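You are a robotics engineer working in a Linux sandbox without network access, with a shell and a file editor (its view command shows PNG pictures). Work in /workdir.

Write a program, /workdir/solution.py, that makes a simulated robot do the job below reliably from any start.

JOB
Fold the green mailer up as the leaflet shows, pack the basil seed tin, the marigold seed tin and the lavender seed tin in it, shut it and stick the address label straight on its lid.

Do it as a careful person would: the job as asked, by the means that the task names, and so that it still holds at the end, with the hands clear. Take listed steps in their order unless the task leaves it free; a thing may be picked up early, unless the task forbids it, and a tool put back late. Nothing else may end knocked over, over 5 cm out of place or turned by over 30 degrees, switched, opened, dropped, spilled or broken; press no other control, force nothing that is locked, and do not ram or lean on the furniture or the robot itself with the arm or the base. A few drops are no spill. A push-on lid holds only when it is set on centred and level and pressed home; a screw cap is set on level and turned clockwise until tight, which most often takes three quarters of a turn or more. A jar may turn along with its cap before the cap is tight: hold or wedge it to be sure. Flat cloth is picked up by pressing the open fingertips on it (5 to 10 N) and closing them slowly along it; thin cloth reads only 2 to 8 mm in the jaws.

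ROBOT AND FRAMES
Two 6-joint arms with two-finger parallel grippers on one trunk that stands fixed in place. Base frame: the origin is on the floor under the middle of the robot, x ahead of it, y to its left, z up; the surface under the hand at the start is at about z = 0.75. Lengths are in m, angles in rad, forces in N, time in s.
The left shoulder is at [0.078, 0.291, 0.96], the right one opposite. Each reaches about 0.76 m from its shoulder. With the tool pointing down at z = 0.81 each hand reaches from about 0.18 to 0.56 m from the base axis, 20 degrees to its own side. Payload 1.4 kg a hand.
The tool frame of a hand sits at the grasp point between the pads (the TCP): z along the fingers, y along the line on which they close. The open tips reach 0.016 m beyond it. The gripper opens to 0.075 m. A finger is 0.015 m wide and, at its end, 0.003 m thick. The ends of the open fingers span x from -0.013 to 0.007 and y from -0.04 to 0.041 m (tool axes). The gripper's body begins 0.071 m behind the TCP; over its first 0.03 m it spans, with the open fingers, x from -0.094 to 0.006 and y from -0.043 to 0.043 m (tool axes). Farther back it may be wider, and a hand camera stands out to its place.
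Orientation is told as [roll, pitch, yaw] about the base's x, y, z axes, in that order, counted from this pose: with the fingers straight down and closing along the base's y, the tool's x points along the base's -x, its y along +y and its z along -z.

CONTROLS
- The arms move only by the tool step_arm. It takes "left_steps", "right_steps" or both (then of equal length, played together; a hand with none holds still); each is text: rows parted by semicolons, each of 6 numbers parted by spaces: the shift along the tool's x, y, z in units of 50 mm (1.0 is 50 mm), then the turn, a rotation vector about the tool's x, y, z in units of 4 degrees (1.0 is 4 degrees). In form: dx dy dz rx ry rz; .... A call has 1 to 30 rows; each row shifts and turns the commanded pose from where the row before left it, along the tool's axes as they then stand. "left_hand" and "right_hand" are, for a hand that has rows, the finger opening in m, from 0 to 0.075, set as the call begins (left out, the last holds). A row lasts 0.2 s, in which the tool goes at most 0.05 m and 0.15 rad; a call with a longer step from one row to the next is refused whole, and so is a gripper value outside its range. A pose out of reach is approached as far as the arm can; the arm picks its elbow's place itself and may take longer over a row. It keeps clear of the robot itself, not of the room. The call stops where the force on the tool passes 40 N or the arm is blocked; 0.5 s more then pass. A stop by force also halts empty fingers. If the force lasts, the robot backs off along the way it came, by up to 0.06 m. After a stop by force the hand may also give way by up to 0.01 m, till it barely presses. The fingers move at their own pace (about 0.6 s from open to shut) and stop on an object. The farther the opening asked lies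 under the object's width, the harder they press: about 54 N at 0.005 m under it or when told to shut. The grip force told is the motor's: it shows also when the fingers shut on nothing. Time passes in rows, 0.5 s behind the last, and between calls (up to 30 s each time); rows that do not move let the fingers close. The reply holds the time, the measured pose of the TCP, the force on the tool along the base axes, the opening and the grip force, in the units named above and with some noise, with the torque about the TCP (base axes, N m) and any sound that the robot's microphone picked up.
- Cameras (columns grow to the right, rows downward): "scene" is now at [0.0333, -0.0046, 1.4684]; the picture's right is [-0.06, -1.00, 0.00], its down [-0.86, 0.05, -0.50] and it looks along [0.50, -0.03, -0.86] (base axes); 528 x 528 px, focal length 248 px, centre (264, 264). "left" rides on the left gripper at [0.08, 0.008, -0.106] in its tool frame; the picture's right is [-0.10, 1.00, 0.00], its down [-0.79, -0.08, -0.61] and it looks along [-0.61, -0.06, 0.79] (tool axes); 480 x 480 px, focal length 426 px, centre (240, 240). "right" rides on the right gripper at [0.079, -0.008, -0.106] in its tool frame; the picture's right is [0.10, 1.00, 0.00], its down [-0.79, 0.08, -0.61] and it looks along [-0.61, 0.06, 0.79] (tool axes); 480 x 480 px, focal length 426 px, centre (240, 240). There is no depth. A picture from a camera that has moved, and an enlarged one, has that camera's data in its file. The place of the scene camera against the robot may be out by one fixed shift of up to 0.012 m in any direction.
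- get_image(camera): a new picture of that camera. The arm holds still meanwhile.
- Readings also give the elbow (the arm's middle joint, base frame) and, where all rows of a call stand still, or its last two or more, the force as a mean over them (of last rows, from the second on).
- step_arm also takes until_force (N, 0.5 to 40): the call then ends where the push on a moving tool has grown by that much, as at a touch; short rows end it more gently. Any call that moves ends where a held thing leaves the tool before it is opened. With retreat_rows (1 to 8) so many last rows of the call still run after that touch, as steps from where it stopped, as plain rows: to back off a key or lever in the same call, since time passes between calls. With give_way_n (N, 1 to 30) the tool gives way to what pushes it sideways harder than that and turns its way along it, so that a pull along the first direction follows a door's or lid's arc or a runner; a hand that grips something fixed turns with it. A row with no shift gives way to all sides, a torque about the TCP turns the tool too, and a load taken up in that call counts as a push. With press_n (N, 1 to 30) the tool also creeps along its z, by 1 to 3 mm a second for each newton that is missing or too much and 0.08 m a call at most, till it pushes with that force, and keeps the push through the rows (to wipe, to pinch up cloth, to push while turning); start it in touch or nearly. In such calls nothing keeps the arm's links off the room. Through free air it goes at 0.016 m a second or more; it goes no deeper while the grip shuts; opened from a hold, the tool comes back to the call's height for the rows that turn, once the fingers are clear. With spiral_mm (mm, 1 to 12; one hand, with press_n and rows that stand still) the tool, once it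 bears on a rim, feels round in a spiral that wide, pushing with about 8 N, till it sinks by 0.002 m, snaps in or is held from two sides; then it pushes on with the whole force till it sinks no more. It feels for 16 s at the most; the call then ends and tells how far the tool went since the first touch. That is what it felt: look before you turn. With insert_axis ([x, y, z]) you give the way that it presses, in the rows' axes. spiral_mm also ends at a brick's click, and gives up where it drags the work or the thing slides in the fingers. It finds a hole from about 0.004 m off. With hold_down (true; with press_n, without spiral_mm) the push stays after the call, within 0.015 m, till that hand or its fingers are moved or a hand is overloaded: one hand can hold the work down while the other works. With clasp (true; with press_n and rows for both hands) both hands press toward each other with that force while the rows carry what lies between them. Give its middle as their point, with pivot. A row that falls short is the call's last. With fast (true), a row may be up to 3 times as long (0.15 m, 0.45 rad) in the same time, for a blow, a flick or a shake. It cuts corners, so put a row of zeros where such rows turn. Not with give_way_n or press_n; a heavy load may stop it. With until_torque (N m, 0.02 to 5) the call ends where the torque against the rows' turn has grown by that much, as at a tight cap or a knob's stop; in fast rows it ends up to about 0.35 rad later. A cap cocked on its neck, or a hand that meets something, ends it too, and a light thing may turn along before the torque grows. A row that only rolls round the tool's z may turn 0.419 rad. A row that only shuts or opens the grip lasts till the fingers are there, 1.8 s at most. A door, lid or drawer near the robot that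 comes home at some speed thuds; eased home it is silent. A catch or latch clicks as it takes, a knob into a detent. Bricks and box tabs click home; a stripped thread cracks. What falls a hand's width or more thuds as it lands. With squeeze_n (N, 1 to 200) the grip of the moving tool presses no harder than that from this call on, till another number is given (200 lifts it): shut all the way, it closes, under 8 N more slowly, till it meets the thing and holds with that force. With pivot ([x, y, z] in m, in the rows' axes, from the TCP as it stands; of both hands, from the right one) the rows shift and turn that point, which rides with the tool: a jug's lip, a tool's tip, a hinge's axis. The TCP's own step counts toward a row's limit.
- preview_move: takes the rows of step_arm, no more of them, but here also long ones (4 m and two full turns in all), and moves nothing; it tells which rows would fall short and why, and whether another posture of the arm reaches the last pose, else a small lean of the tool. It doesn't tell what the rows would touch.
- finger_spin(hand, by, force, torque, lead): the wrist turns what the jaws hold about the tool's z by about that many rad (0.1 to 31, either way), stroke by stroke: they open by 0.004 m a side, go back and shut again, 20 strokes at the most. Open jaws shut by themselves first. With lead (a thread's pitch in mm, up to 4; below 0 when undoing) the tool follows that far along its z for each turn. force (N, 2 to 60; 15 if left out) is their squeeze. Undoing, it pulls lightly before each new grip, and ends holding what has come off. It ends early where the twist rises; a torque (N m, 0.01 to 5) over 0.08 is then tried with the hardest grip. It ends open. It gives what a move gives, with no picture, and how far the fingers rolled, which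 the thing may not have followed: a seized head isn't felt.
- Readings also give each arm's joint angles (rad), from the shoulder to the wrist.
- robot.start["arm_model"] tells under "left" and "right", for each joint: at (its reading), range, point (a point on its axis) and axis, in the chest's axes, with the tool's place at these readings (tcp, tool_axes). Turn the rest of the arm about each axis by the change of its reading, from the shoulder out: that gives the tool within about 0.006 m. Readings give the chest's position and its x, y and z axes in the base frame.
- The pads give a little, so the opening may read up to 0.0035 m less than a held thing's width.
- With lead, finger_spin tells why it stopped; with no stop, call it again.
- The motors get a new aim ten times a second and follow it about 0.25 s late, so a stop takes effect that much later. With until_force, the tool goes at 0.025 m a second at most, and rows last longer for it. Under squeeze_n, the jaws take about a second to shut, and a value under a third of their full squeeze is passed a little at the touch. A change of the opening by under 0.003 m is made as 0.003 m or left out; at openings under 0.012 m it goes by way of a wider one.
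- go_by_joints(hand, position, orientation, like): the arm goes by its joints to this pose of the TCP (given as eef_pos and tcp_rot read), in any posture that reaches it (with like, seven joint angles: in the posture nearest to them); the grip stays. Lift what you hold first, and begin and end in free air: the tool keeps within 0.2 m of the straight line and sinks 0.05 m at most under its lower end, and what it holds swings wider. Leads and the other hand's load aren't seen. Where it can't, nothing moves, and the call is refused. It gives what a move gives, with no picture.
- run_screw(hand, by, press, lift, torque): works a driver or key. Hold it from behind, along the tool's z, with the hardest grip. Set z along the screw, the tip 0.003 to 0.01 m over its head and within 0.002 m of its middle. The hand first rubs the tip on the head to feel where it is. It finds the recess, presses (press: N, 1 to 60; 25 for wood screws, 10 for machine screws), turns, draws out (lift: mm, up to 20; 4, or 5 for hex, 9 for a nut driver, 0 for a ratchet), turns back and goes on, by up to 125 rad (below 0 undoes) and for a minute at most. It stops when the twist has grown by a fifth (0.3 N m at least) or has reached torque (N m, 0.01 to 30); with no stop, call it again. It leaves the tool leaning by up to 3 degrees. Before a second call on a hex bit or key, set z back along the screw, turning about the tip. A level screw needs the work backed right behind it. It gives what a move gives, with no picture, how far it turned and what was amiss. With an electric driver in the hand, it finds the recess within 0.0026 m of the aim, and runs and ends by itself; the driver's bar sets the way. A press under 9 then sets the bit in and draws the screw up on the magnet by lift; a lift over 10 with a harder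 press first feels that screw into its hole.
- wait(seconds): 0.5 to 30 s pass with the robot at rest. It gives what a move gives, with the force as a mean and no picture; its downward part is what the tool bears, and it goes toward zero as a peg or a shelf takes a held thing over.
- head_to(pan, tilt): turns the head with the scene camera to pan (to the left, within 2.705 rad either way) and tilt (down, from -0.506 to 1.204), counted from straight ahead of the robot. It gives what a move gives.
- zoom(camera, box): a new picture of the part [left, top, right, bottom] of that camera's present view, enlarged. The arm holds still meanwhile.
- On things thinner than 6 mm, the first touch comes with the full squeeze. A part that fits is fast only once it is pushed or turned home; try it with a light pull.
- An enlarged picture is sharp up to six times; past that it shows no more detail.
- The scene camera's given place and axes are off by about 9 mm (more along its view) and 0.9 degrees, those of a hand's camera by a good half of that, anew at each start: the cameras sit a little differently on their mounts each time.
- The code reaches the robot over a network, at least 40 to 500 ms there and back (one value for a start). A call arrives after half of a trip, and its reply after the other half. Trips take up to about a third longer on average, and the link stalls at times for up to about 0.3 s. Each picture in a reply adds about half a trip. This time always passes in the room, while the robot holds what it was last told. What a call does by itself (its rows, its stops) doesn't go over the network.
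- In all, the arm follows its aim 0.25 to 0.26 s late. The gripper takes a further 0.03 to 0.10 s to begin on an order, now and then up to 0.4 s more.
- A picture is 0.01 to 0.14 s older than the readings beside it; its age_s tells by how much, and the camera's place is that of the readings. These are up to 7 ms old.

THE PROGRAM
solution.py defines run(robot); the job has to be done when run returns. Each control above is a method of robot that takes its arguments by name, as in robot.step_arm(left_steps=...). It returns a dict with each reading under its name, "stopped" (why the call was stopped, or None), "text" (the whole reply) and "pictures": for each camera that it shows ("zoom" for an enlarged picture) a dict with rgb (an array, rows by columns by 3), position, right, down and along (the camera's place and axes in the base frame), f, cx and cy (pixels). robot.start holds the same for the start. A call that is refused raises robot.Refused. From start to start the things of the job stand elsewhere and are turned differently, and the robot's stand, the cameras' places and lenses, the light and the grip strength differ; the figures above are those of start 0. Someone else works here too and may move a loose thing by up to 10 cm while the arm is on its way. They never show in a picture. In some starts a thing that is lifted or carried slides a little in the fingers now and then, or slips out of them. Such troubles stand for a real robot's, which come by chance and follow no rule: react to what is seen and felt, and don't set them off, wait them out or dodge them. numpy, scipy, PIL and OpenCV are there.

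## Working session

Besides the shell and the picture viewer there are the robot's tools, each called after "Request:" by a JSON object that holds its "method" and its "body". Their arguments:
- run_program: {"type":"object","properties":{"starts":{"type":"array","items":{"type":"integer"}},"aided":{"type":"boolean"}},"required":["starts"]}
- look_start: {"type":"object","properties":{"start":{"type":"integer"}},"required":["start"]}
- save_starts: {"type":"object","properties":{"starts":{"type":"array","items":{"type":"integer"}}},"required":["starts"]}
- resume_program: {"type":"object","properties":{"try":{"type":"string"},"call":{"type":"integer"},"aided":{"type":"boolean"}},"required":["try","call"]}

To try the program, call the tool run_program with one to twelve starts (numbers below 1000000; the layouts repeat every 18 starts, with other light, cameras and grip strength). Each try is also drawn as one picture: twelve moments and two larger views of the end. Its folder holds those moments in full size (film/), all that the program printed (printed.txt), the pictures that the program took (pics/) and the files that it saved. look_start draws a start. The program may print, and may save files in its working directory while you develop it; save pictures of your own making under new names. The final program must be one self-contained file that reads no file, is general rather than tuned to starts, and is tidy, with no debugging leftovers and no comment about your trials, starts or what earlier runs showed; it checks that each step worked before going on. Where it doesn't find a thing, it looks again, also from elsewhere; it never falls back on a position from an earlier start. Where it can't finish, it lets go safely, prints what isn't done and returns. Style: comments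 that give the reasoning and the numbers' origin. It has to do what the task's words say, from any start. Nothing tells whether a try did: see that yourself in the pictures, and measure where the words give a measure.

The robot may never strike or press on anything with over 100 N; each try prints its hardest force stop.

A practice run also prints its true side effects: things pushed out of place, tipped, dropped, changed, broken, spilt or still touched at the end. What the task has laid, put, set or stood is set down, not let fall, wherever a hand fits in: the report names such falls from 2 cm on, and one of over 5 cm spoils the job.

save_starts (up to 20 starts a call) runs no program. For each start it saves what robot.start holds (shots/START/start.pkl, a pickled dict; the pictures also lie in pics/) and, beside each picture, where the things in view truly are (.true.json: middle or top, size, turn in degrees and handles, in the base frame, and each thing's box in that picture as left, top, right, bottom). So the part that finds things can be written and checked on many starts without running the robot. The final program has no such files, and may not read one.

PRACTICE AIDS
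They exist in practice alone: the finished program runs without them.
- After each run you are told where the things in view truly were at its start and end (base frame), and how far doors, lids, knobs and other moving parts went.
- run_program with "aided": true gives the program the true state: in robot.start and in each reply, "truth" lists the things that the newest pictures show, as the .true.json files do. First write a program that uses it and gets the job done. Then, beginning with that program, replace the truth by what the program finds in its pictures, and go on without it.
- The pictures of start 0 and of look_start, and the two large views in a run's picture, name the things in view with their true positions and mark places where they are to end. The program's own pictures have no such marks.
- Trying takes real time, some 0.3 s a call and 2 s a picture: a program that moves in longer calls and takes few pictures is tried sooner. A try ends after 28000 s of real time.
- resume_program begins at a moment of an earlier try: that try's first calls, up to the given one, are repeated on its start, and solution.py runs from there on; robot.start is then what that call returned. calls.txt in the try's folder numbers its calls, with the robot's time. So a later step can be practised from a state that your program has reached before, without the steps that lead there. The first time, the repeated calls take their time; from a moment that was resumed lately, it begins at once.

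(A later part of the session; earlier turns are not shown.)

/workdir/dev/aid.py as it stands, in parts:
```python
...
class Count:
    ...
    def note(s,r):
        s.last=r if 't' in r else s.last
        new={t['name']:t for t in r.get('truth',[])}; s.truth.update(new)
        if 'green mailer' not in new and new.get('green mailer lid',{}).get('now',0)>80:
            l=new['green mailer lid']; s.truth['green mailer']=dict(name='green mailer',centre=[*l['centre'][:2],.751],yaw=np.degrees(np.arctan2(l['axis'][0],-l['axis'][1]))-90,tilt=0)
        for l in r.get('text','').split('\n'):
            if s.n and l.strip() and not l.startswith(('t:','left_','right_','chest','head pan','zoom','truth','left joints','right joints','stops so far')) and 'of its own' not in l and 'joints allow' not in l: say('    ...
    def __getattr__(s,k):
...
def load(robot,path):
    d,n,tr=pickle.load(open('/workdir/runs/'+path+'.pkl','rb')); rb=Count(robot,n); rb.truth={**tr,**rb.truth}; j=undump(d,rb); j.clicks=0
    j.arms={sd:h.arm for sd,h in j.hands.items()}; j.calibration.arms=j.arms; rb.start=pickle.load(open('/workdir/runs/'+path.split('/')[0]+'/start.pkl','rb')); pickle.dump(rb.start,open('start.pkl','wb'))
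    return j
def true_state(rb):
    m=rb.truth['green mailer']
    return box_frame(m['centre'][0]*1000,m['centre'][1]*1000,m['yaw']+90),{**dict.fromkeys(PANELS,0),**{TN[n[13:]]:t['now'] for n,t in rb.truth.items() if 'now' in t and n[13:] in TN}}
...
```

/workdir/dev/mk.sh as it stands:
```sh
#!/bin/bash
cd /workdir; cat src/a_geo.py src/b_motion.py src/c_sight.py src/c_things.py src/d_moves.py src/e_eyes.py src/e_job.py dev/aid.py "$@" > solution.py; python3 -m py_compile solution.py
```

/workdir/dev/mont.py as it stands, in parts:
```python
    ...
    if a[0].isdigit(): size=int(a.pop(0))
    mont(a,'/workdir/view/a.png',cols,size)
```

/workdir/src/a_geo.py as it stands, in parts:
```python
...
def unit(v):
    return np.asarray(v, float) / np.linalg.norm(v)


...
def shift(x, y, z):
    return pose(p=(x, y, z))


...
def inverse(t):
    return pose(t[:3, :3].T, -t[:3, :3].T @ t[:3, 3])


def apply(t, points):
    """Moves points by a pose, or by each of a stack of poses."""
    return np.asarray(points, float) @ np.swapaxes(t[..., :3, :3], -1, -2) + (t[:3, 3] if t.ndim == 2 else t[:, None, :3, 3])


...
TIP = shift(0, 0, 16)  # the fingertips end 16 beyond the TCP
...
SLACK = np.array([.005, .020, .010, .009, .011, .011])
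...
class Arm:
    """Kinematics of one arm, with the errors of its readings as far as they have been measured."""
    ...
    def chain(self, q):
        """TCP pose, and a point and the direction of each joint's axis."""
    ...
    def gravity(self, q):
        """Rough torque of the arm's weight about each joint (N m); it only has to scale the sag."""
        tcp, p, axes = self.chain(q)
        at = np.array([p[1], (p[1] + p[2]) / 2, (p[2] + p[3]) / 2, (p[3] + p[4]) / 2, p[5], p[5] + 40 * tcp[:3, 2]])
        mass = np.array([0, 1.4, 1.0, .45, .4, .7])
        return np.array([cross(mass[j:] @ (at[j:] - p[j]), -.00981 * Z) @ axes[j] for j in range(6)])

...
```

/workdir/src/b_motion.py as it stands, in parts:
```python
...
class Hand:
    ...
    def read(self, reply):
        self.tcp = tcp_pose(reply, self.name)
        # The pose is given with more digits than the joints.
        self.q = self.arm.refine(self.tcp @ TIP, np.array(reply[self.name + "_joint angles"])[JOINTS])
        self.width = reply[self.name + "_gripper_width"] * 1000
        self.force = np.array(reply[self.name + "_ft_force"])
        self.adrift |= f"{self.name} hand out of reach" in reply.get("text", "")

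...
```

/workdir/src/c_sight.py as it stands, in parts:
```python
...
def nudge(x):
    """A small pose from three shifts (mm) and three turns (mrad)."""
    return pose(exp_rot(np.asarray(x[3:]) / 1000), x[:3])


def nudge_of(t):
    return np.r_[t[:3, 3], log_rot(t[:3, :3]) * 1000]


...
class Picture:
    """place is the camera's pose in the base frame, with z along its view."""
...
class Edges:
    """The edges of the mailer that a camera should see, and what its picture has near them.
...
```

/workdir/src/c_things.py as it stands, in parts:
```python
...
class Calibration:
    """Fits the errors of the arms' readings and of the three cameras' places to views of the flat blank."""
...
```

```bash
cd /workdir; cat runs/074_start27/log.txt; for s in 35 40 29; do echo; grep -c None runs/074_start$s/log.txt; grep -v '^cal' runs/074_start$s/log.txt; done
```

```text
   SAYS 4 taken
   SAYS 11 taken
cal 1 [ 17.5  -5.8  12.   34.8 -10.3  -9.1]
   SAYS 14 taken
cal 1 [-17.    2.6   0.7   9.6  25.4  -1.5]
   SAYS 17 taken
cal 1 [-6.8  1.5  0.8  8.6 11.5 13.2]
   SAYS 20 taken
cal 1 [-0.1 -1.5 -4.4 -0.6  4.  -8.7]
   SAYS 23 taken
cal 1 [ 0.8 -0.8  2.3 -0.9  0.5 -8.2]
   SAYS 26 taken
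cal 1 [-1.1  1.3 -1.   6.8 -5.1 -1.3]
   SAYS 29 taken
cal 1 [-3.1  4.7 -2.6  4.6 13.1 -3.6]
   SAYS 32 taken
cal 1 [-2.8  3.   5.7  3.3 12.   1.6]
   SAYS 35 taken
cal 1 [  4.1  -5.1   0.9 -11.1  12.    4.9]
   SAYS 38 taken
cal 1 [-4.  -1.2 -2.6  4.2 32.5  4.1]
   SAYS 41 taken
cal 1 [ 1.4 -2.9 -2.5 -2.7  7.4  0.8]
   SAYS 44 taken
cal 1 [   1.6    4.2   18.6   30.6 -117.    29.3]
   SAYS 47 taken
cal 1 [ 0.9 -2.  -1.4 -2.3 -4.5  5.5]
   SAYS 50 taken
cal 1 [-1.   0.8  2.1 -2.2  5.8 -6.7]
   SAYS 56 taken
cal -1 [ 19.2   9.8   1.6   0.3 -62.6   9.7]
   SAYS 59 taken
cal -1 [  1.9   8.9   3.5  -1.2 -16.7   0.5]
   SAYS 62 taken
cal -1 [-2.3 -1.3  1.7 -3.4 12.9  8.5]
   SAYS 65 taken
cal -1 [ 2.6  4.2 -4.7  0.7  5.2  9.1]
   SAYS 68 taken
cal -1 [ 6.2 -1.2  8.5 -8.5 16.6 -2. ]
   SAYS 71 taken
cal -1 [ 0.4  3.2 -0.  -7.7 -3.  -9.5]
   SAYS 74 taken
cal -1 [  3.2  -7.9  -3.6 -11.8 -10.3  -8.7]
   SAYS 77 taken
cal -1 [ -1.1  -0.4   2.5   1.1 -11.   -1.5]
   SAYS 80 taken
cal -1 [-4.6  2.9 -2.4 -6.   5.7 -3.6]
   SAYS 83 taken
cal -1 [  6.5  -3.8  -0.5  -0.4 -15.    0.5]
   SAYS 86 taken
cal -1 [ -2.1   0.5  -5.4   1.  -15.5  -8. ]
   SAYS 89 taken
cal -1 [ -3.8  -3.8   1.7 110.1 -89.7  29.8]
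   SAYS 92 taken
cal -1 [  1.5  -1.3   5.4 -17.8 -15.   -8.9]
   SAYS 95 taken
cal -1 [  0.9  -0.4   4.2 -10.4  -5.3 -10.7]
gauge [-13.8  -3.5  -0.2] edge 255.2238415353329 tray [  1.  -1. -15.] label [-3.  1.  0.] 184s
[-21.6 -10.7  17.9  39.  -14.  -28.9] [-0.   0.6  0.2  9.1  0.7 -0. ] [ 1.9 -0.8  5.1  2.5  1.8 -1. ]
[ 11.   18.2 -11.6  41.9  27.8  -7.4] [-0.  -0.   0.6  9.6  2.1 -0. ] [-1.9  5.6 -7.2 -6.1 -0.3  1.3]
SAVED cal call 100 t=193

0
   SAYS 4 taken
   SAYS 11 taken
   SAYS 14 taken
   SAYS 17 taken
   SAYS 20 taken
   SAYS 23 taken
   SAYS 26 taken
   SAYS 29 taken
   SAYS 32 taken
   SAYS 35 taken
   SAYS 38 taken
   SAYS 41 taken
   SAYS 44 taken
   SAYS 47 taken
   SAYS 50 taken
   SAYS 56 taken
   SAYS 59 taken
   SAYS 62 taken
   SAYS 65 taken
   SAYS 68 taken
   SAYS 71 taken
   SAYS 74 taken
   SAYS 77 taken
   SAYS 80 taken
   SAYS 83 taken
   SAYS 86 taken
   SAYS 89 taken
   SAYS 92 taken
   SAYS 95 taken
gauge [4.2 1.7 0.4] edge 371.2355945151545 tray [ -8.  -2. -15.] label [2. 2. 0.] 172s
[ 15.3 -18.3   7.6 -39.7  14.5 -96.1] [-0.   0.9  1.   6.6 -6.7 -0. ] [ 4.6  7.3  3.6 -1.8  5.9 -2.2]
[-13.6   2.1  -6.9  -5.1  -8.4  41.7] [ 0.   0.7  1.3 11.8  6.1 -0. ] [ 0.5 -0.8 -9.  -6.2  4.   1. ]
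SAVED cal call 100 t=182

0
   SAYS 4 taken
   SAYS 11 taken
   SAYS 14 taken
   SAYS 17 taken
   SAYS 20 taken
   SAYS 23 taken
   SAYS 26 taken
   SAYS 29 taken
   SAYS 32 taken
   SAYS 35 taken
   SAYS 38 taken
   SAYS 41 taken
   SAYS 44 taken
   SAYS 47 taken
   SAYS 50 taken
   SAYS 56 taken
   SAYS 59 taken
   SAYS 62 taken
   SAYS 65 taken
   SAYS 68 taken
   SAYS 71 taken
   SAYS 74 taken
   SAYS 77 taken
   SAYS 80 taken
   SAYS 83 taken
   SAYS 86 taken
   SAYS 89 taken
   SAYS 92 taken
   SAYS 95 taken
gauge [-21.7 -16.5  -3.8] edge 213.30068581790243 tray [ -4.  -2. -15.] label [1. 1. 0.] 178s
[-77.2  -9.1  25.2  60.6 -29.8 -33.4] [-0.   1.   0.5  7.6 -4.5 -0. ] [ 4.7  2.2  5.  -4.2  2.9 -2.1]
[ 70.2   9.3 -18.5 -51.6  49.9  35. ] [-0.   0.1  1.9  6.6  5.1  0. ] [-4.5 -0.  -4.2  7.3  0.4  1.7]
SAVED cal call 100 t=182

1
   SAYS 4 taken
   SAYS 11 taken
   SAYS 14 taken
   SAYS 17 taken
   SAYS 20 taken
   SAYS 23 taken
   SAYS 26 taken
   SAYS 29 taken
   SAYS 32 taken
   SAYS 35 taken
   SAYS 38 taken
   SAYS 41 taken
   SAYS 44 taken
   SAYS 47 taken
   SAYS 50 taken
   SAYS 57 taken
   SAYS 60 taken
   SAYS 63 taken
   SAYS 66 taken
   SAYS 69 taken
   SAYS 72 taken
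   SAYS 75 taken
   SAYS 78 taken
   SAYS 81 taken
   SAYS 84 taken
   SAYS 87 taken
   SAYS 90 taken
   SAYS 93 taken
   SAYS 96 taken
gauge [-5.9  2.6  0.1] edge 324.1184344905675 tray [ -0.  -4. -15.] label [-3.  1.  0.] 192s
[ 5.9  2.  -4.3 27.2 22.9 53.5] [-0.   0.4  1.3  5.7  1.1 -0. ] [-2.1  2.1  7.   2.1 -1.2  2.3]
[ 14.2  -7.3  -0.3  15.   46.  -90.9] [-0.   0.6  2.4  9.8 -2.8 -0. ] [-1.5 -1.6  0.7 -4.3 -2.7  2.3]
SAVED cal call 101 t=205
```

```bash
cd /workdir; sed -i "s/'stops so far'))/'stops so far','taken'))/" dev/aid.py; cat > dev/lib.py <<'EOF'
import pickle,time,sys,glob,json
exec(''.join(open('/workdir/src/'+f).read() for f in('a_geo.py','b_motion.py','c_sight.py','c_things.py','d_moves.py','e_eyes.py','e_job.py'))+open('/workdir/dev/aid.py').read())
np.set_printoptions(precision=1,suppress=True,linewidth=200)
def entries(run,kind=None):
    f=open('/workdir/runs/%s/data.pkl'%run,'rb'); o=[]
    while True:
        try: e=pickle.load(f)
        except EOFError: return o
        if kind in(None,e['kind']): e['data']['rgb']=cv2.imdecode(e['data']['rgb'],1); e['run']=run; o.append(e)
def truth_of(e):
    class R: truth=e['truth']
    return true_state(R)
def start_of(run): return pickle.load(open('/workdir/runs/%s/start.pkl'%run,'rb'))
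def sheet(ims,path='/workdir/view/a.png',cols=4,size=400):
    S=[cv2.resize(np.uint8(np.clip(i,0,255))[...,::-1].copy(),(size,size),interpolation=cv2.INTER_AREA) for i in ims]; S=S+[S[0]*0]*(-len(S)%cols)
    cv2.imwrite(path,np.vstack([np.hstack(S[i:i+cols]) for i in range(0,len(S),cols)]))
def overlay(P,cam,angles,tag=''):
    im=np.uint8(np.clip(P.rgb*1.3,0,255)).copy(); E=Edges(P,cam,angles,3)
    for p,o,f in zip(E.pixels,E.outer,E.found): cv2.circle(im,tuple(np.int32(p*8)),10,((255,255,0) if o else (0,255,255)) if f else (255,0,0),-1,shift=3)
    cv2.putText(im,tag,(3,16),0,.6,(255,255,255),2); return im
EOF
cat > dev/c1.py <<'EOF'
exec(open('/workdir/dev/lib.py').read())
run=sys.argv[1]; E=entries(run,'cal'); ims=[]
for e in E[:28]:
    if e['fit'] is None: continue
    P=Picture(e['data'],np.eye(4)); ims.append(overlay(P,e['fit'][0],{},'%d %s'%(len(ims),np.sqrt(np.diag(e['fit'][1])).round()[[0,3,4]])))
sheet(ims[:20],cols=5,size=320)
EOF
python3 dev/c1.py 074_start40
```

```text
(no output)
```

View /workdir/view/a.png

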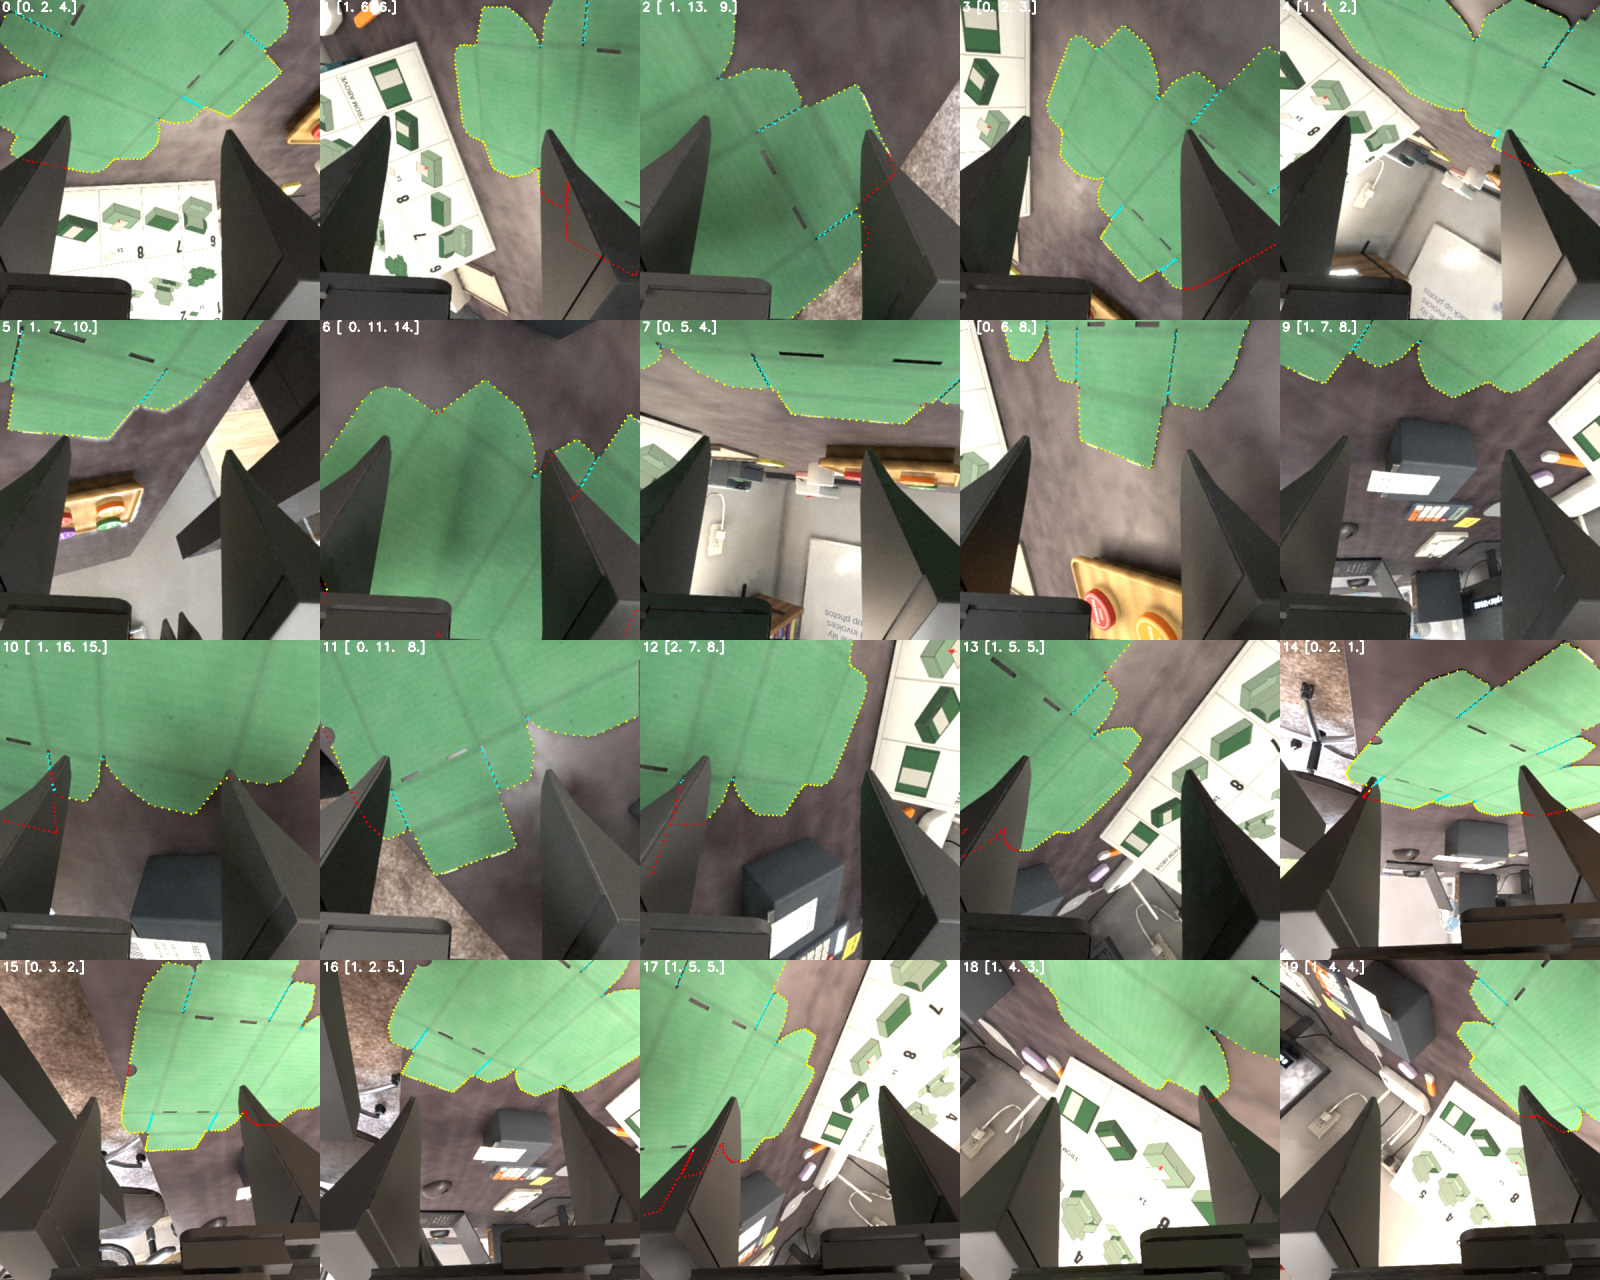

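```bash
cd /workdir; cat > dev/c2.py <<'EOF'
exec(open('/workdir/dev/lib.py').read())
RUNS=sys.argv[1:] or ['074_start%d'%s for s in(27,35,40,29)]
def load_side(run,side):
    return [e for e in entries(run,'cal') if e['side']==side and e['fit'] is not None]
def fitmodel(run,side,extra,show=False,useq='q'):
    arm=Arm(start_of(run),side); E=load_side(run,side); F=truth_of(E[0])[0]
    W=[np.linalg.cholesky(np.linalg.inv(e['fit'][1]+np.diag([1,1,1,9,9,9]))).T for e in E]
    G=[arm.gravity(e[useq]) for e in E]
    pr=np.r_[Calibration.ARM,np.full(6,10 if 'play' in extra else .001),np.full(6,10 if 'gplay' in extra else .001),np.full(6,20 if 'gain' in extra else .001),np.array([5,5,5,10,10,10])*(1 if 'base' in extra else 1e-4),np.full(6,10 if 'lag' in extra else .001)]
    def res(x,raw=False):
        p=x*pr; o=[]
        for e,w,g in zip(E,W,G):
            q=e[useq]; q=q+p[:6]/1000+(Calibration.SAG+p[6:12])/1000*g+p[18:24]/1000*e['lead']/SLACK+p[24:30]/1000*np.tanh(g/.1)+p[30:36]/1000*(q-[.4,.3,1.8,.7,1.6,0])
            c=shift(*arm.points[0])@nudge(p[36:42])@shift(*-arm.points[0])@arm.chain(q)[0]@arm.lens@nudge(p[12:18])
            d=nudge_of(inverse(F)@c@inverse(e['fit'][0]))
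            if raw:
                t=apply(e['fit'][0]@inverse(arm.lens)@TIP,(0,0,0)); o.append(np.r_[apply(nudge(d),t)-t,d[3:],np.linalg.norm(w@d)])
            else: r=w@d; o.append(r/(1+r@r/40)**.25)
        return np.array(o) if raw else np.concatenate(o+[x])
    s=least_squares(res,np.zeros(len(pr))); p=s.x*pr
    if show: print(res(s.x,True).round(1))
    return 2*s.cost,p,len(E)
if __name__=='__main__':
  for run in RUNS:
    for side in(1,-1):
        o=''
        for ex in('','play','gplay','gain','base'):
            c,p,n=fitmodel(run,side,ex.split()); o+=' %s %.0f'%(ex,c)
            if ex=='': p0=p
            if ex=='play': p1=p
        print(run,side,n,o,'| off',p0[:6].round(),'sag',(p0[6:12]+Calibration.SAG).round(),'mount',p0[12:18].round(),'play',p1[18:24].round())
EOF
time python3 dev/c2.py
```

```text
074_start27 1 14   385 play 346 gplay 380 gain 362 base 110 | off [-30.  26. -22.  57. -15. -39.] sag [ -0.  -1.  -2.  11. -17.   0.] mount [ 1. -5. 10.  2.  2. -1.] play [-5. -2. -1. -0. -2. -3.]
074_start27 -1 14   261 play 245 gplay 260 gain 237 base 92 | off [-13.  37. -34.  46.  30. -24.] sag [ 0. -1.  1.  9.  1.  0.] mount [ -1.   4.  -6. -10.  -2.   0.] play [-2. -6. -3. -2. -0. -1.]
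074_start35 1 14   102 play 95 gplay 101 gain 80 base 57 | off [ 13. -33.  23. -44.  14. -94.] sag [ 0.  2.  1.  4. -5. -0.] mount [ 4.  9.  2. -2.  6. -2.] play [-1.  1.  1.  1.  0. -3.]
074_start35 -1 14   123 play 101 gplay 123 gain 108 base 71 | off [-7. -5. -0. -8. -8. 42.] sag [-0.  1.  2. 11.  7.  0.] mount [ 0. -1. -9. -6.  4.  1.] play [-2. -1.  0.  1. -1.  0.]
074_start40 1 14   743 play 647 gplay 729 gain 626 base 92 | off [-14.  75. -46.  89. -31. -36.] sag [ -0.  -4.  -4.   7. -25.  -0.] mount [ 3. -5. 13. -1.  4.  0.] play [-8. -9. -8. -1.  3. -5.]
074_start40 -1 14   265 play 215 gplay 256 gain 253 base 83 | off [ 22. -19.  14. -64.  50.  48.] sag [ 0.  1.  2.  9. 10.  0.] mount [-5. -1. -4.  5.  2.  3.] play [-0.  1.  2. -0. -6. -4.]
074_start29 1 14   145 play 113 gplay 136 gain 137 base 66 | off [ -5.  10. -12.  31.  23.  47.] sag [-0.  0.  1.  5.  1.  0.] mount [-2.  1.  8.  0. -0.  3.] play [-2.  1.  2.  3. -0. -5.]
074_start29 -1 13   166 play 131 gplay 166 gain 152 base 52 | off [ 14.   9. -21.  20.  47. -93.] sag [ 0. -0.  3. 11. -9.  0.] mount [-1. -4.  3. -3. -3.  2.] play [ 1. -5. -2. -3.  1. -5.]
real	1m3.991s
user	1m42.298s
sys	0m0.421s
```

```bash
cd /workdir; cat > dev/c3.py <<'EOF'
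import sys; sys.argv=sys.argv[:1]
exec(open('/workdir/dev/c2.py').read().split("if __name__")[0])
for run in RUNS:
    st=start_of(run); print(run,st['chest position'],st['chest axes'])
    for side in(1,-1):
        c,p,n=fitmodel(run,side,['base'],show=(run=='074_start40' and side==1))
        print(side,round(c),'| off',p[:6].round(),'sag',(p[6:12]+Calibration.SAG).round(),'mount',p[12:18].round(),'base',p[36:42].round(),Arm(st,side).points[0])
EOF
python3 dev/c3.py
```

```text
074_start27 [-0.0, -0.0, 0.96] [[1.0, -0.0004, 0.0], [0.0004, 1.0, 0.0], [0.0, 0.0, 1.0]]
1 110 | off [-13.  -6.  20.  48. -19. -23.] sag [ 0.  1. -1.  9. 11. -0.] mount [ 2. -0.  4.  1.  2. -1.] base [ 16.   4.  -4.  -5. -18.  -3.] [  60.  -300.   919.1]
-1 92 | off [ 6.  7.  3. 41. 18. -2.] sag [0. 0. 0. 9. 6. 0.] mount [-1.  6. -8. -7. -0.  1.] base [ 14.  -1.  -1.   9. -16.  -1.] [ 60.  300.  919.1]
074_start35 [-0.0, 0.0001, 0.96] [[1.0, -0.0004, 0.0], [0.0004, 1.0, 0.0], [0.0, 0.0, 1.0]]
1 57 | off [  8.  -7.   5. -36.  12. -94.] sag [ 0.  1.  1.  7.  1. -0.] mount [ 5.  7.  4. -2.  5. -3.] base [ -5.   1.  -2.  -1. -14.   2.] [  60.  -299.9  919.1]
-1 71 | off [ -7.   7.  -5.   7. -17.  46.] sag [ 0.  1.  1.  9. 12.  0.] mount [ 1.  0. -9. -5.  4.  1.] base [ -1.  -0.  -6.   0. -19.   2.] [ 60.  300.1 919.1]
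074_start40 [0.0002, -0.0, 0.9598] [[1.0, -0.0004, 0.0], [0.0004, 1.0, 0.0], [0.0, 0.0, 1.0]]
[[ 0.2  1.7 -1.1 -0.7  6.   7.6  2.5]
 [ 1.2  0.2  1.5 -2.8  0.8  4.2  1.6]
 [ 1.5 -0.5 -0.4 -5.5 -4.5 -4.   2.1]
 [ 1.1  0.4 -1.7  0.   4.9 -2.6  1.7]
 [ 0.3  0.4 -0.8  2.8 -0.4 -1.1  1.6]
 [-0.9 -0.6 -0.5  3.  -6.6 -9.3  2.5]
 [ 0.1  0.8  0.9  2.   8.3  4.   1.7]
 [-0.2  1.3  0.1 -4.6  1.4  5.6  1. ]
 [-1.2 -0.6  1.1 -3.9  1.2  0.3  1.8]
 [ 2.7  0.4  0.6  0.3  6.8  0.9  1.5]
 [ 0.5 -1.7  0.7  5.  10.8  9.7  1.5]
 [-0.3  0.8 -0.7 -5.4 -3.8 -0.2  0.6]
 [ 2.2 -2.8  0.1  4.9 10.2 16.2  3.4]
 [-1.6 -0.3 -0.4  1.8 -5.2 -6.4  1.7]]
1 92 | off [-10.   4.  18.  75. -31. -34.] sag [-0.  1. -0.  8.  7.  0.] mount [ 4.  3.  5. -4.  4. -1.] base [ 25.   1.  -5.  -4. -20.  -2.] [  60.2 -300.   918.9]
-1 83 | off [  2.  -0.   7. -57.  39.  41.] sag [0. 1. 0. 6. 6. 0.] mount [-4. -1. -5.  4.  0.  1.] base [-12.  -5.   1.   5. -16.  -0.] [ 60.2 300.  918.9]
074_start29 [0.0001, -0.0001, 0.9602] [[1.0, -0.0004, 0.0], [0.0004, 1.0, 0.0], [0.0, 0.0, 1.0]]
1 66 | off [ 2. -2.  1. 36. 18. 58.] sag [-0.  1.  0.  8. 12. -0.] mount [-2.  2.  6.  1. -1.  3.] base [  6.   1.  -4.  -2. -17.   1.] [  60.1 -300.1  919.3]
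-1 52 | off [ 13.  -7.   4.  19.  39. -87.] sag [ 0.  1.  2. 11.  2.  0.] mount [-1. -1. -1. -5. -2.  2.] base [  7.  -4.  -3.   7. -14.  -3.] [ 60.1 299.9 919.3]
```

```bash
cd /workdir; cat > dev/c4.py <<'EOF'
exec(open('/workdir/dev/lib.py').read())
RUNS=['074_start%d'%s for s in(27,35,40,29)]
D={}
for run in RUNS:
    E=entries(run,'cal')
    for side in(1,-1): D[run,side]=(Arm(start_of(run),side),[e for e in E if e['side']==side and e['fit'] is not None],truth_of(E[0])[0])
BL=dict(off=[20,25,25,50,40,50],sag=[.1,1,3,5,8,.1],mount=[5,5,5,7,7,7],bt=[20,20,20],br=[20,20,20],play=[5]*6,gplay=[8]*6,gain=[20]*6,poff=[30]*6,tool=[10]*3,ps=[1],link=[3]*4,f=[10],psag=[1,1,3,10,10,1])
def fitmodel(key,ex,show=False,stray=(1,3)):
    arm,E,F=D[key]; names=['off','sag','mount']+ex; pr=np.concatenate([BL[n] for n in names]); ix=np.cumsum([0]+[len(BL[n]) for n in names])
    W=[np.linalg.cholesky(np.linalg.inv(e['fit'][1]*.25+np.diag(np.repeat(stray,3)**2))).T for e in E]; G=[arm.gravity(e['q']) for e in E]
    def par(x):
        p={n:np.zeros(len(v)) for n,v in BL.items()}; p.update({n:(x*pr)[a:b] for n,a,b in zip(names,ix,ix[1:])}); return p
    def res(x,raw=False):
        p=par(x); o=[]
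        for e,w,g in zip(E,W,G):
            q0=e['q']; q=q0+(p['off']+(Calibration.SAG+p['sag'])*g+p['play']*e['lead']/SLACK+p['gplay']*np.tanh(g/.1)+p['gain']*(q0-[.4,.3,1.8,.7,1.6,0]))/1000
            T,P,A=arm.chain(q)
            if 'poff' in ex or 'psag' in ex: T[:3,3]=arm.chain(q+(p['poff']+p['psag']*g)/1000)[0][:3,3]
            if 'ps' in ex: T[:3,3]+=p['ps'][0]*(arm.chain(q0)[0][:3,3]-T[:3,3])
            if 'link' in ex: T[:3,3]+=sum(l*unit(P[k+1]-P[k]) for k,l in enumerate(p['link']))
            c=shift(*arm.points[0])@nudge(np.r_[p['bt'],p['br']])@shift(*-arm.points[0])@T@shift(*p['tool'])@arm.lens@nudge(p['mount'])
            cam=e['fit'][0]
            if 'f' in ex: c=c@shift(0,0,p['f'][0]/1000*cam[2,3]/-cam[2,2])
            d=nudge_of(inverse(F)@c@inverse(cam))
            if raw:
                t=apply(cam@inverse(arm.lens)@TIP,(0,0,0)); o.append(np.r_[apply(nudge(d),t)-t,d[3:],np.linalg.norm(w@d)])
            else: r=w@d; o.append(r/(1+r@r/40)**.25)
        return np.array(o) if raw else np.concatenate(o+[x])
    s=least_squares(res,np.zeros(len(pr)),max_nfev=6)
    if show: print(res(s.x,True).round(1))
    return 2*s.cost,{n:v for n,v in par(s.x).items() if n in names},res(s.x,True)
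if __name__=='__main__':
    for ex in sys.argv[1:]:
        R=[fitmodel(k,ex.split('+')) for k in D]; r=np.vstack([r[2] for r in R])
        print('%-22s'%ex,[round(r[0]) for r in R],round(sum(r[0] for r in R)),'rms',np.sqrt((r**2).mean(0)).round(1),flush=True)
        print('      ',*['%s %s+-%s'%(n,np.mean([r[1][n] for r in R],0).round(1),np.std([r[1][n] for r in R],0).round(1)) for n in ex.split('+')])
EOF
(python3 dev/c4.py bt bt+br poff ps > /tmp/a.txt &); python3 dev/c4.py bt+br+play bt+br+gplay bt+br+gain bt+br+link; cat /tmp/a.txt
```

```text
bt+br+play             [154, 102, 58, 68, 75, 82, 55, 73] 667 rms [ 2.9  1.9  3.6 12.2 16.3  6.6  2.8]
       bt [ 6.3 -0.6 -3.3]+-[11.7  2.7  1.9] br [ -0.2 -16.8  -2. ]+-[5.  2.1 5.4] play [-1.5 -1.2 -0.4  0.1 -1.3 -1.6]+-[0.7 0.9 0.8 1.2 1.1 1.1]
bt+br+gplay            [161, 113, 66, 89, 77, 101, 64, 79] 749 rms [ 2.9  1.9  3.6 12.6 16.6  6.6  2.9]
       bt [ 6.7 -0.6 -3.1]+-[11.6  3.2  2.1] br [  1.3 -19.2  -2.1]+-[4.3 2.5 5.2] gplay [ 0.   0.   0.9  1.   3.3 -0. ]+-[0.  0.5 0.8 2.6 2.5 0. ]
bt+br+gain             [160, 95, 57, 77, 76, 104, 64, 71] 703 rms [ 2.9  1.9  3.5 12.4 16.3  6.7  2.8]
       bt [ 7.2 -0.6 -3.1]+-[11.9  3.1  2.2] br [  1.3 -17.7  -2.3]+-[4.6 2.8 5.2] gain [-0.7  0.6 -5.6  1.4 -5.   0.4]+-[2.2 4.  3.  2.4 3.6 1. ]
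bt+br+link             [162, 103, 62, 81, 81, 106, 75, 69] 740 rms [ 2.8  1.9  3.5 12.4 16.5  6.8  2.9]
       bt [ 7.7 -1.3 -2.3]+-[11.8  3.8  2.4] br [  1.8 -16.2  -2. ]+-[5.5 1.4 5.2] link [-0.5 -1.9 -1.2  0.5]+-[0.7 0.6 0.7 1. ]
bt                     [242, 192, 85, 141, 147, 143, 142, 141] 1232 rms [ 3.   2.   3.8 12.4 17.2  7.3  3.7]
       bt [ 6.1 -0.5 -3.3]+-[11.9  3.9  2.3]
bt+br                  [167, 116, 67, 89, 84, 109, 80, 81] 793 rms [ 2.9  1.9  3.6 12.4 16.4  6.8  3. ]
       bt [ 6.7 -0.6 -3.5]+-[11.7  3.   2.3] br [  1.2 -17.4  -2. ]+-[4.6 1.7 5.1]
poff                   [434, 273, 94, 134, 761, 176, 151, 191] 2214 rms [ 4.3  3.2  4.3 12.9 17.8  7.8  5.8]
       poff [ -0.8  -4.8  -4.6  -7.5 -12.4   1.8]+-[12.   8.1 13.9 13.5  7.3  5.3]
ps                     [488, 338, 112, 139, 851, 331, 167, 206] 2633 rms [ 4.4  3.7  4.7 13.3 18.4  8.7  6.3]
       ps [0.1]+-[0.5]
```

```bash
cd /workdir; cat > dev/c5.py <<'EOF'
import sys; A=sys.argv[1:]; sys.argv=sys.argv[:1]
exec(open('/workdir/dev/c4.py').read().split("if __name__")[0])
for k in D:
    c,p,r=fitmodel(k,['bt','br','play']); arm,E,F=D[k]
    D[k]=(arm,[e for e,x in zip(E,r) if x[6]<6],F)
    c,p,r=fitmodel(k,['bt','br','play'])
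    print(k,len(r),round(c),*['%s %s'%(n,v.round()) for n,v in p.items()],np.sqrt((r**2).mean(0)).round(1))
for ex in A:
    R=[fitmodel(k,ex.split('+')) for k in D]; r=np.vstack([r[2] for r in R])
    print('%-22s'%ex,[round(r[0]) for r in R],round(sum(r[0] for r in R)),'rms',np.sqrt((r**2).mean(0)).round(1),flush=True)
    print('      ',*['%s %s+-%s'%(n,np.mean([r[1][n] for r in R],0).round(1),np.std([r[1][n] for r in R],0).round(1)) for n in ex.split('+')[2:]+['sag']])
EOF
(python3 dev/c5.py bt+br bt+br+play+f bt+br+play+psag  > /tmp/a.txt &); python3 dev/c5.py bt+br+play+gplay bt+br+play+gain bt+br+play+poff | tail -6; cat /tmp/a.txt
```

```text
bt+br+play+gplay       [47, 100, 57, 68, 69, 34, 50, 71] 497 rms [ 1.9  1.8  1.7 12.  10.1  6.   2. ]
       play [-1.5 -1.1 -0.4  0.1 -1.2 -1.4]+-[0.5 0.8 0.7 1.2 0.9 1.1] gplay [-0.   0.2  0.9  0.8  2.5 -0. ]+-[0.  0.6 0.6 2.2 1.6 0. ] sag [-0.   0.8  0.6 -6.6 -0.1 -0. ]+-[0.  0.3 0.5 1.6 3.7 0. ]
bt+br+play+gain        [42, 88, 45, 63, 61, 34, 49, 65] 447 rms [ 1.8  1.8  1.7 11.8  9.8  5.8  1.9]
       play [-1.5 -1.  -0.3 -0.8 -1.  -1.9]+-[0.6 0.6 0.5 0.9 1.1 1.2] gain [ 1.6  1.7 -5.2  1.6 -2.7  0.9]+-[1.4 3.3 2.8 1.7 2.6 1. ] sag [ 0.   0.1 -0.2 -3.1 -0.  -0. ]+-[0.  0.2 0.6 1.3 1.2 0. ]
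bt+br+play+poff        [49, 99, 55, 67, 74, 36, 50, 72] 501 rms [ 1.9  1.8  1.7 11.9  9.7  6.   2. ]
       play [-1.4 -1.3 -0.4  0.1 -1.3 -1.6]+-[0.7 0.7 0.7 1.3 1.2 1.1] poff [-2.1 -1.4  1.7  0.9 -1.7  2.9]+-[1.6 5.7 3.1 6.3 3.5 4. ] sag [-0.   0.8  0.9 -5.9  4.   0. ]+-[0.  0.3 0.5 2.3 2.5 0. ]
('074_start27', 1) 13 49 off [ -8.  -8.  16.  49. -19. -25.] sag [-0.  1.  1. -6.  8. -0.] mount [ 2. -0.  4. -0.  2.  0.] bt [16.  4. -4.] br [ -6. -17.  -8.] play [-2. -1. -0. -0. -1. -1.] [0.9 0.8 1.  3.1 6.3 2.7 1.8]
('074_start27', -1) 14 102 off [ 5.  8.  6. 41. 18.  0.] sag [ 0.  1.  0. -6.  1.  0.] mount [ -2.   7. -10.  -7.   1.   1.] bt [15. -0. -1.] br [  9. -16.  -5.] play [-2. -2. -1.  1. -2. -1.] [ 3.7  4.1  1.8 30.6 21.2 10.5  2.7]
('074_start35', 1) 14 58 off [  5.  -9.   4. -34.  12. -95.] sag [-0.  1.  2. -8.  0. -0.] mount [ 5.  8.  4. -2.  4. -1.] bt [-5.  0. -2.] br [ -2. -13.   5.] play [-1.  0.  1.  0. -0. -3.] [1.4 1.2 1.6 6.2 5.1 3.6 1.8]
('074_start35', -1) 14 68 off [ -5.   9.  -4.  10. -19.  45.] sag [-0.  1.  0. -6.  6.  0.] mount [  1.   0. -10.  -5.   3.   1.] bt [-2. -1. -6.] br [  3. -18.   5.] play [-2. -2. -1. -0. -2. -0.] [2.1 1.3 1.3 5.3 5.1 5.4 2.1]
('074_start40', 1) 14 75 off [ -6.  -0.  16.  76. -31. -35.] sag [ 0.  1.  1. -8.  5. -0.] mount [ 5.  3.  5. -4.  3.  0.] bt [26.  1. -5.] br [ -5. -18.  -6.] play [-2. -1. -1. -1. -0. -2.] [1.1 0.9 0.8 3.5 5.2 6.7 2.2]
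('074_start40', -1) 13 37 off [  1.   9.   6. -56.  38.  41.] sag [-0.  1.  1. -8.  2. -0.] mount [-4. -0. -5.  4.  0.  0.] bt [-13.  -5.   1.] br [  1. -21.  -1.] play [-2. -1. -0. -1. -3. -0.] [0.8 1.  0.8 2.4 1.9 4.3 1.4]
('074_start29', 1) 14 55 off [ 3. -6.  8. 29. 18. 61.] sag [ 0.  1.  0. -2.  6. -0.] mount [-3.  2.  6.  1.  1.  3.] bt [ 6. -1. -4.] br [ -6. -15.   3.] play [-2. -0.  1.  2. -2. -3.] [1.5 0.8 0.9 3.4 9.2 4.9 1.9]
('074_start29', -1) 13 73 off [  8.  -1.  10.  20.  40. -89.] sag [-0.  1.  1. -5.  4. -0.] mount [-1. -1. -1. -5. -2.  1.] bt [ 7. -4. -3.] br [  3. -16.  -8.] play [ 0. -2. -1. -1.  0. -2.] [ 1.8  1.5  3.6  7.4 10.3  6.8  2.3]
bt+br                  [62, 116, 67, 89, 84, 63, 80, 81] 642 rms [ 2.   1.9  1.7 12.2  9.9  6.3  2.4]
       sag [-0.   0.9  1.3 -6.7  7.4  0. ]+-[0.  0.2 0.6 1.5 4.1 0. ]
bt+br+play+f           [45, 99, 57, 68, 75, 35, 55, 72] 506 rms [ 1.9  1.8  1.7 11.9  9.9  6.1  2. ]
       play [-1.5 -1.2 -0.3 -0.  -1.4 -1.5]+-[0.6 0.8 0.7 1.2 1.1 1.1] f [0.6]+-[2.6] sag [-0.   0.8  0.8 -6.4  4.  -0. ]+-[0.  0.2 0.6 2.  2.6 0. ]
bt+br+play+psag        [48, 101, 52, 67, 72, 36, 53, 72] 502 rms [ 1.9  1.8  1.7 11.8  9.8  6.1  2. ]
       play [-1.5 -1.1 -0.3  0.  -1.3 -1.6]+-[0.7 0.8 0.7 1.2 1.1 1.2] psag [ 0.  -0.2  1.1 -3.   2.5 -0. ]+-[0.  0.4 0.4 2.4 3.  0. ] sag [-0.   0.9  0.4 -5.6  3.1 -0. ]+-[0.  0.3 0.6 1.7 2.7 0. ]
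```

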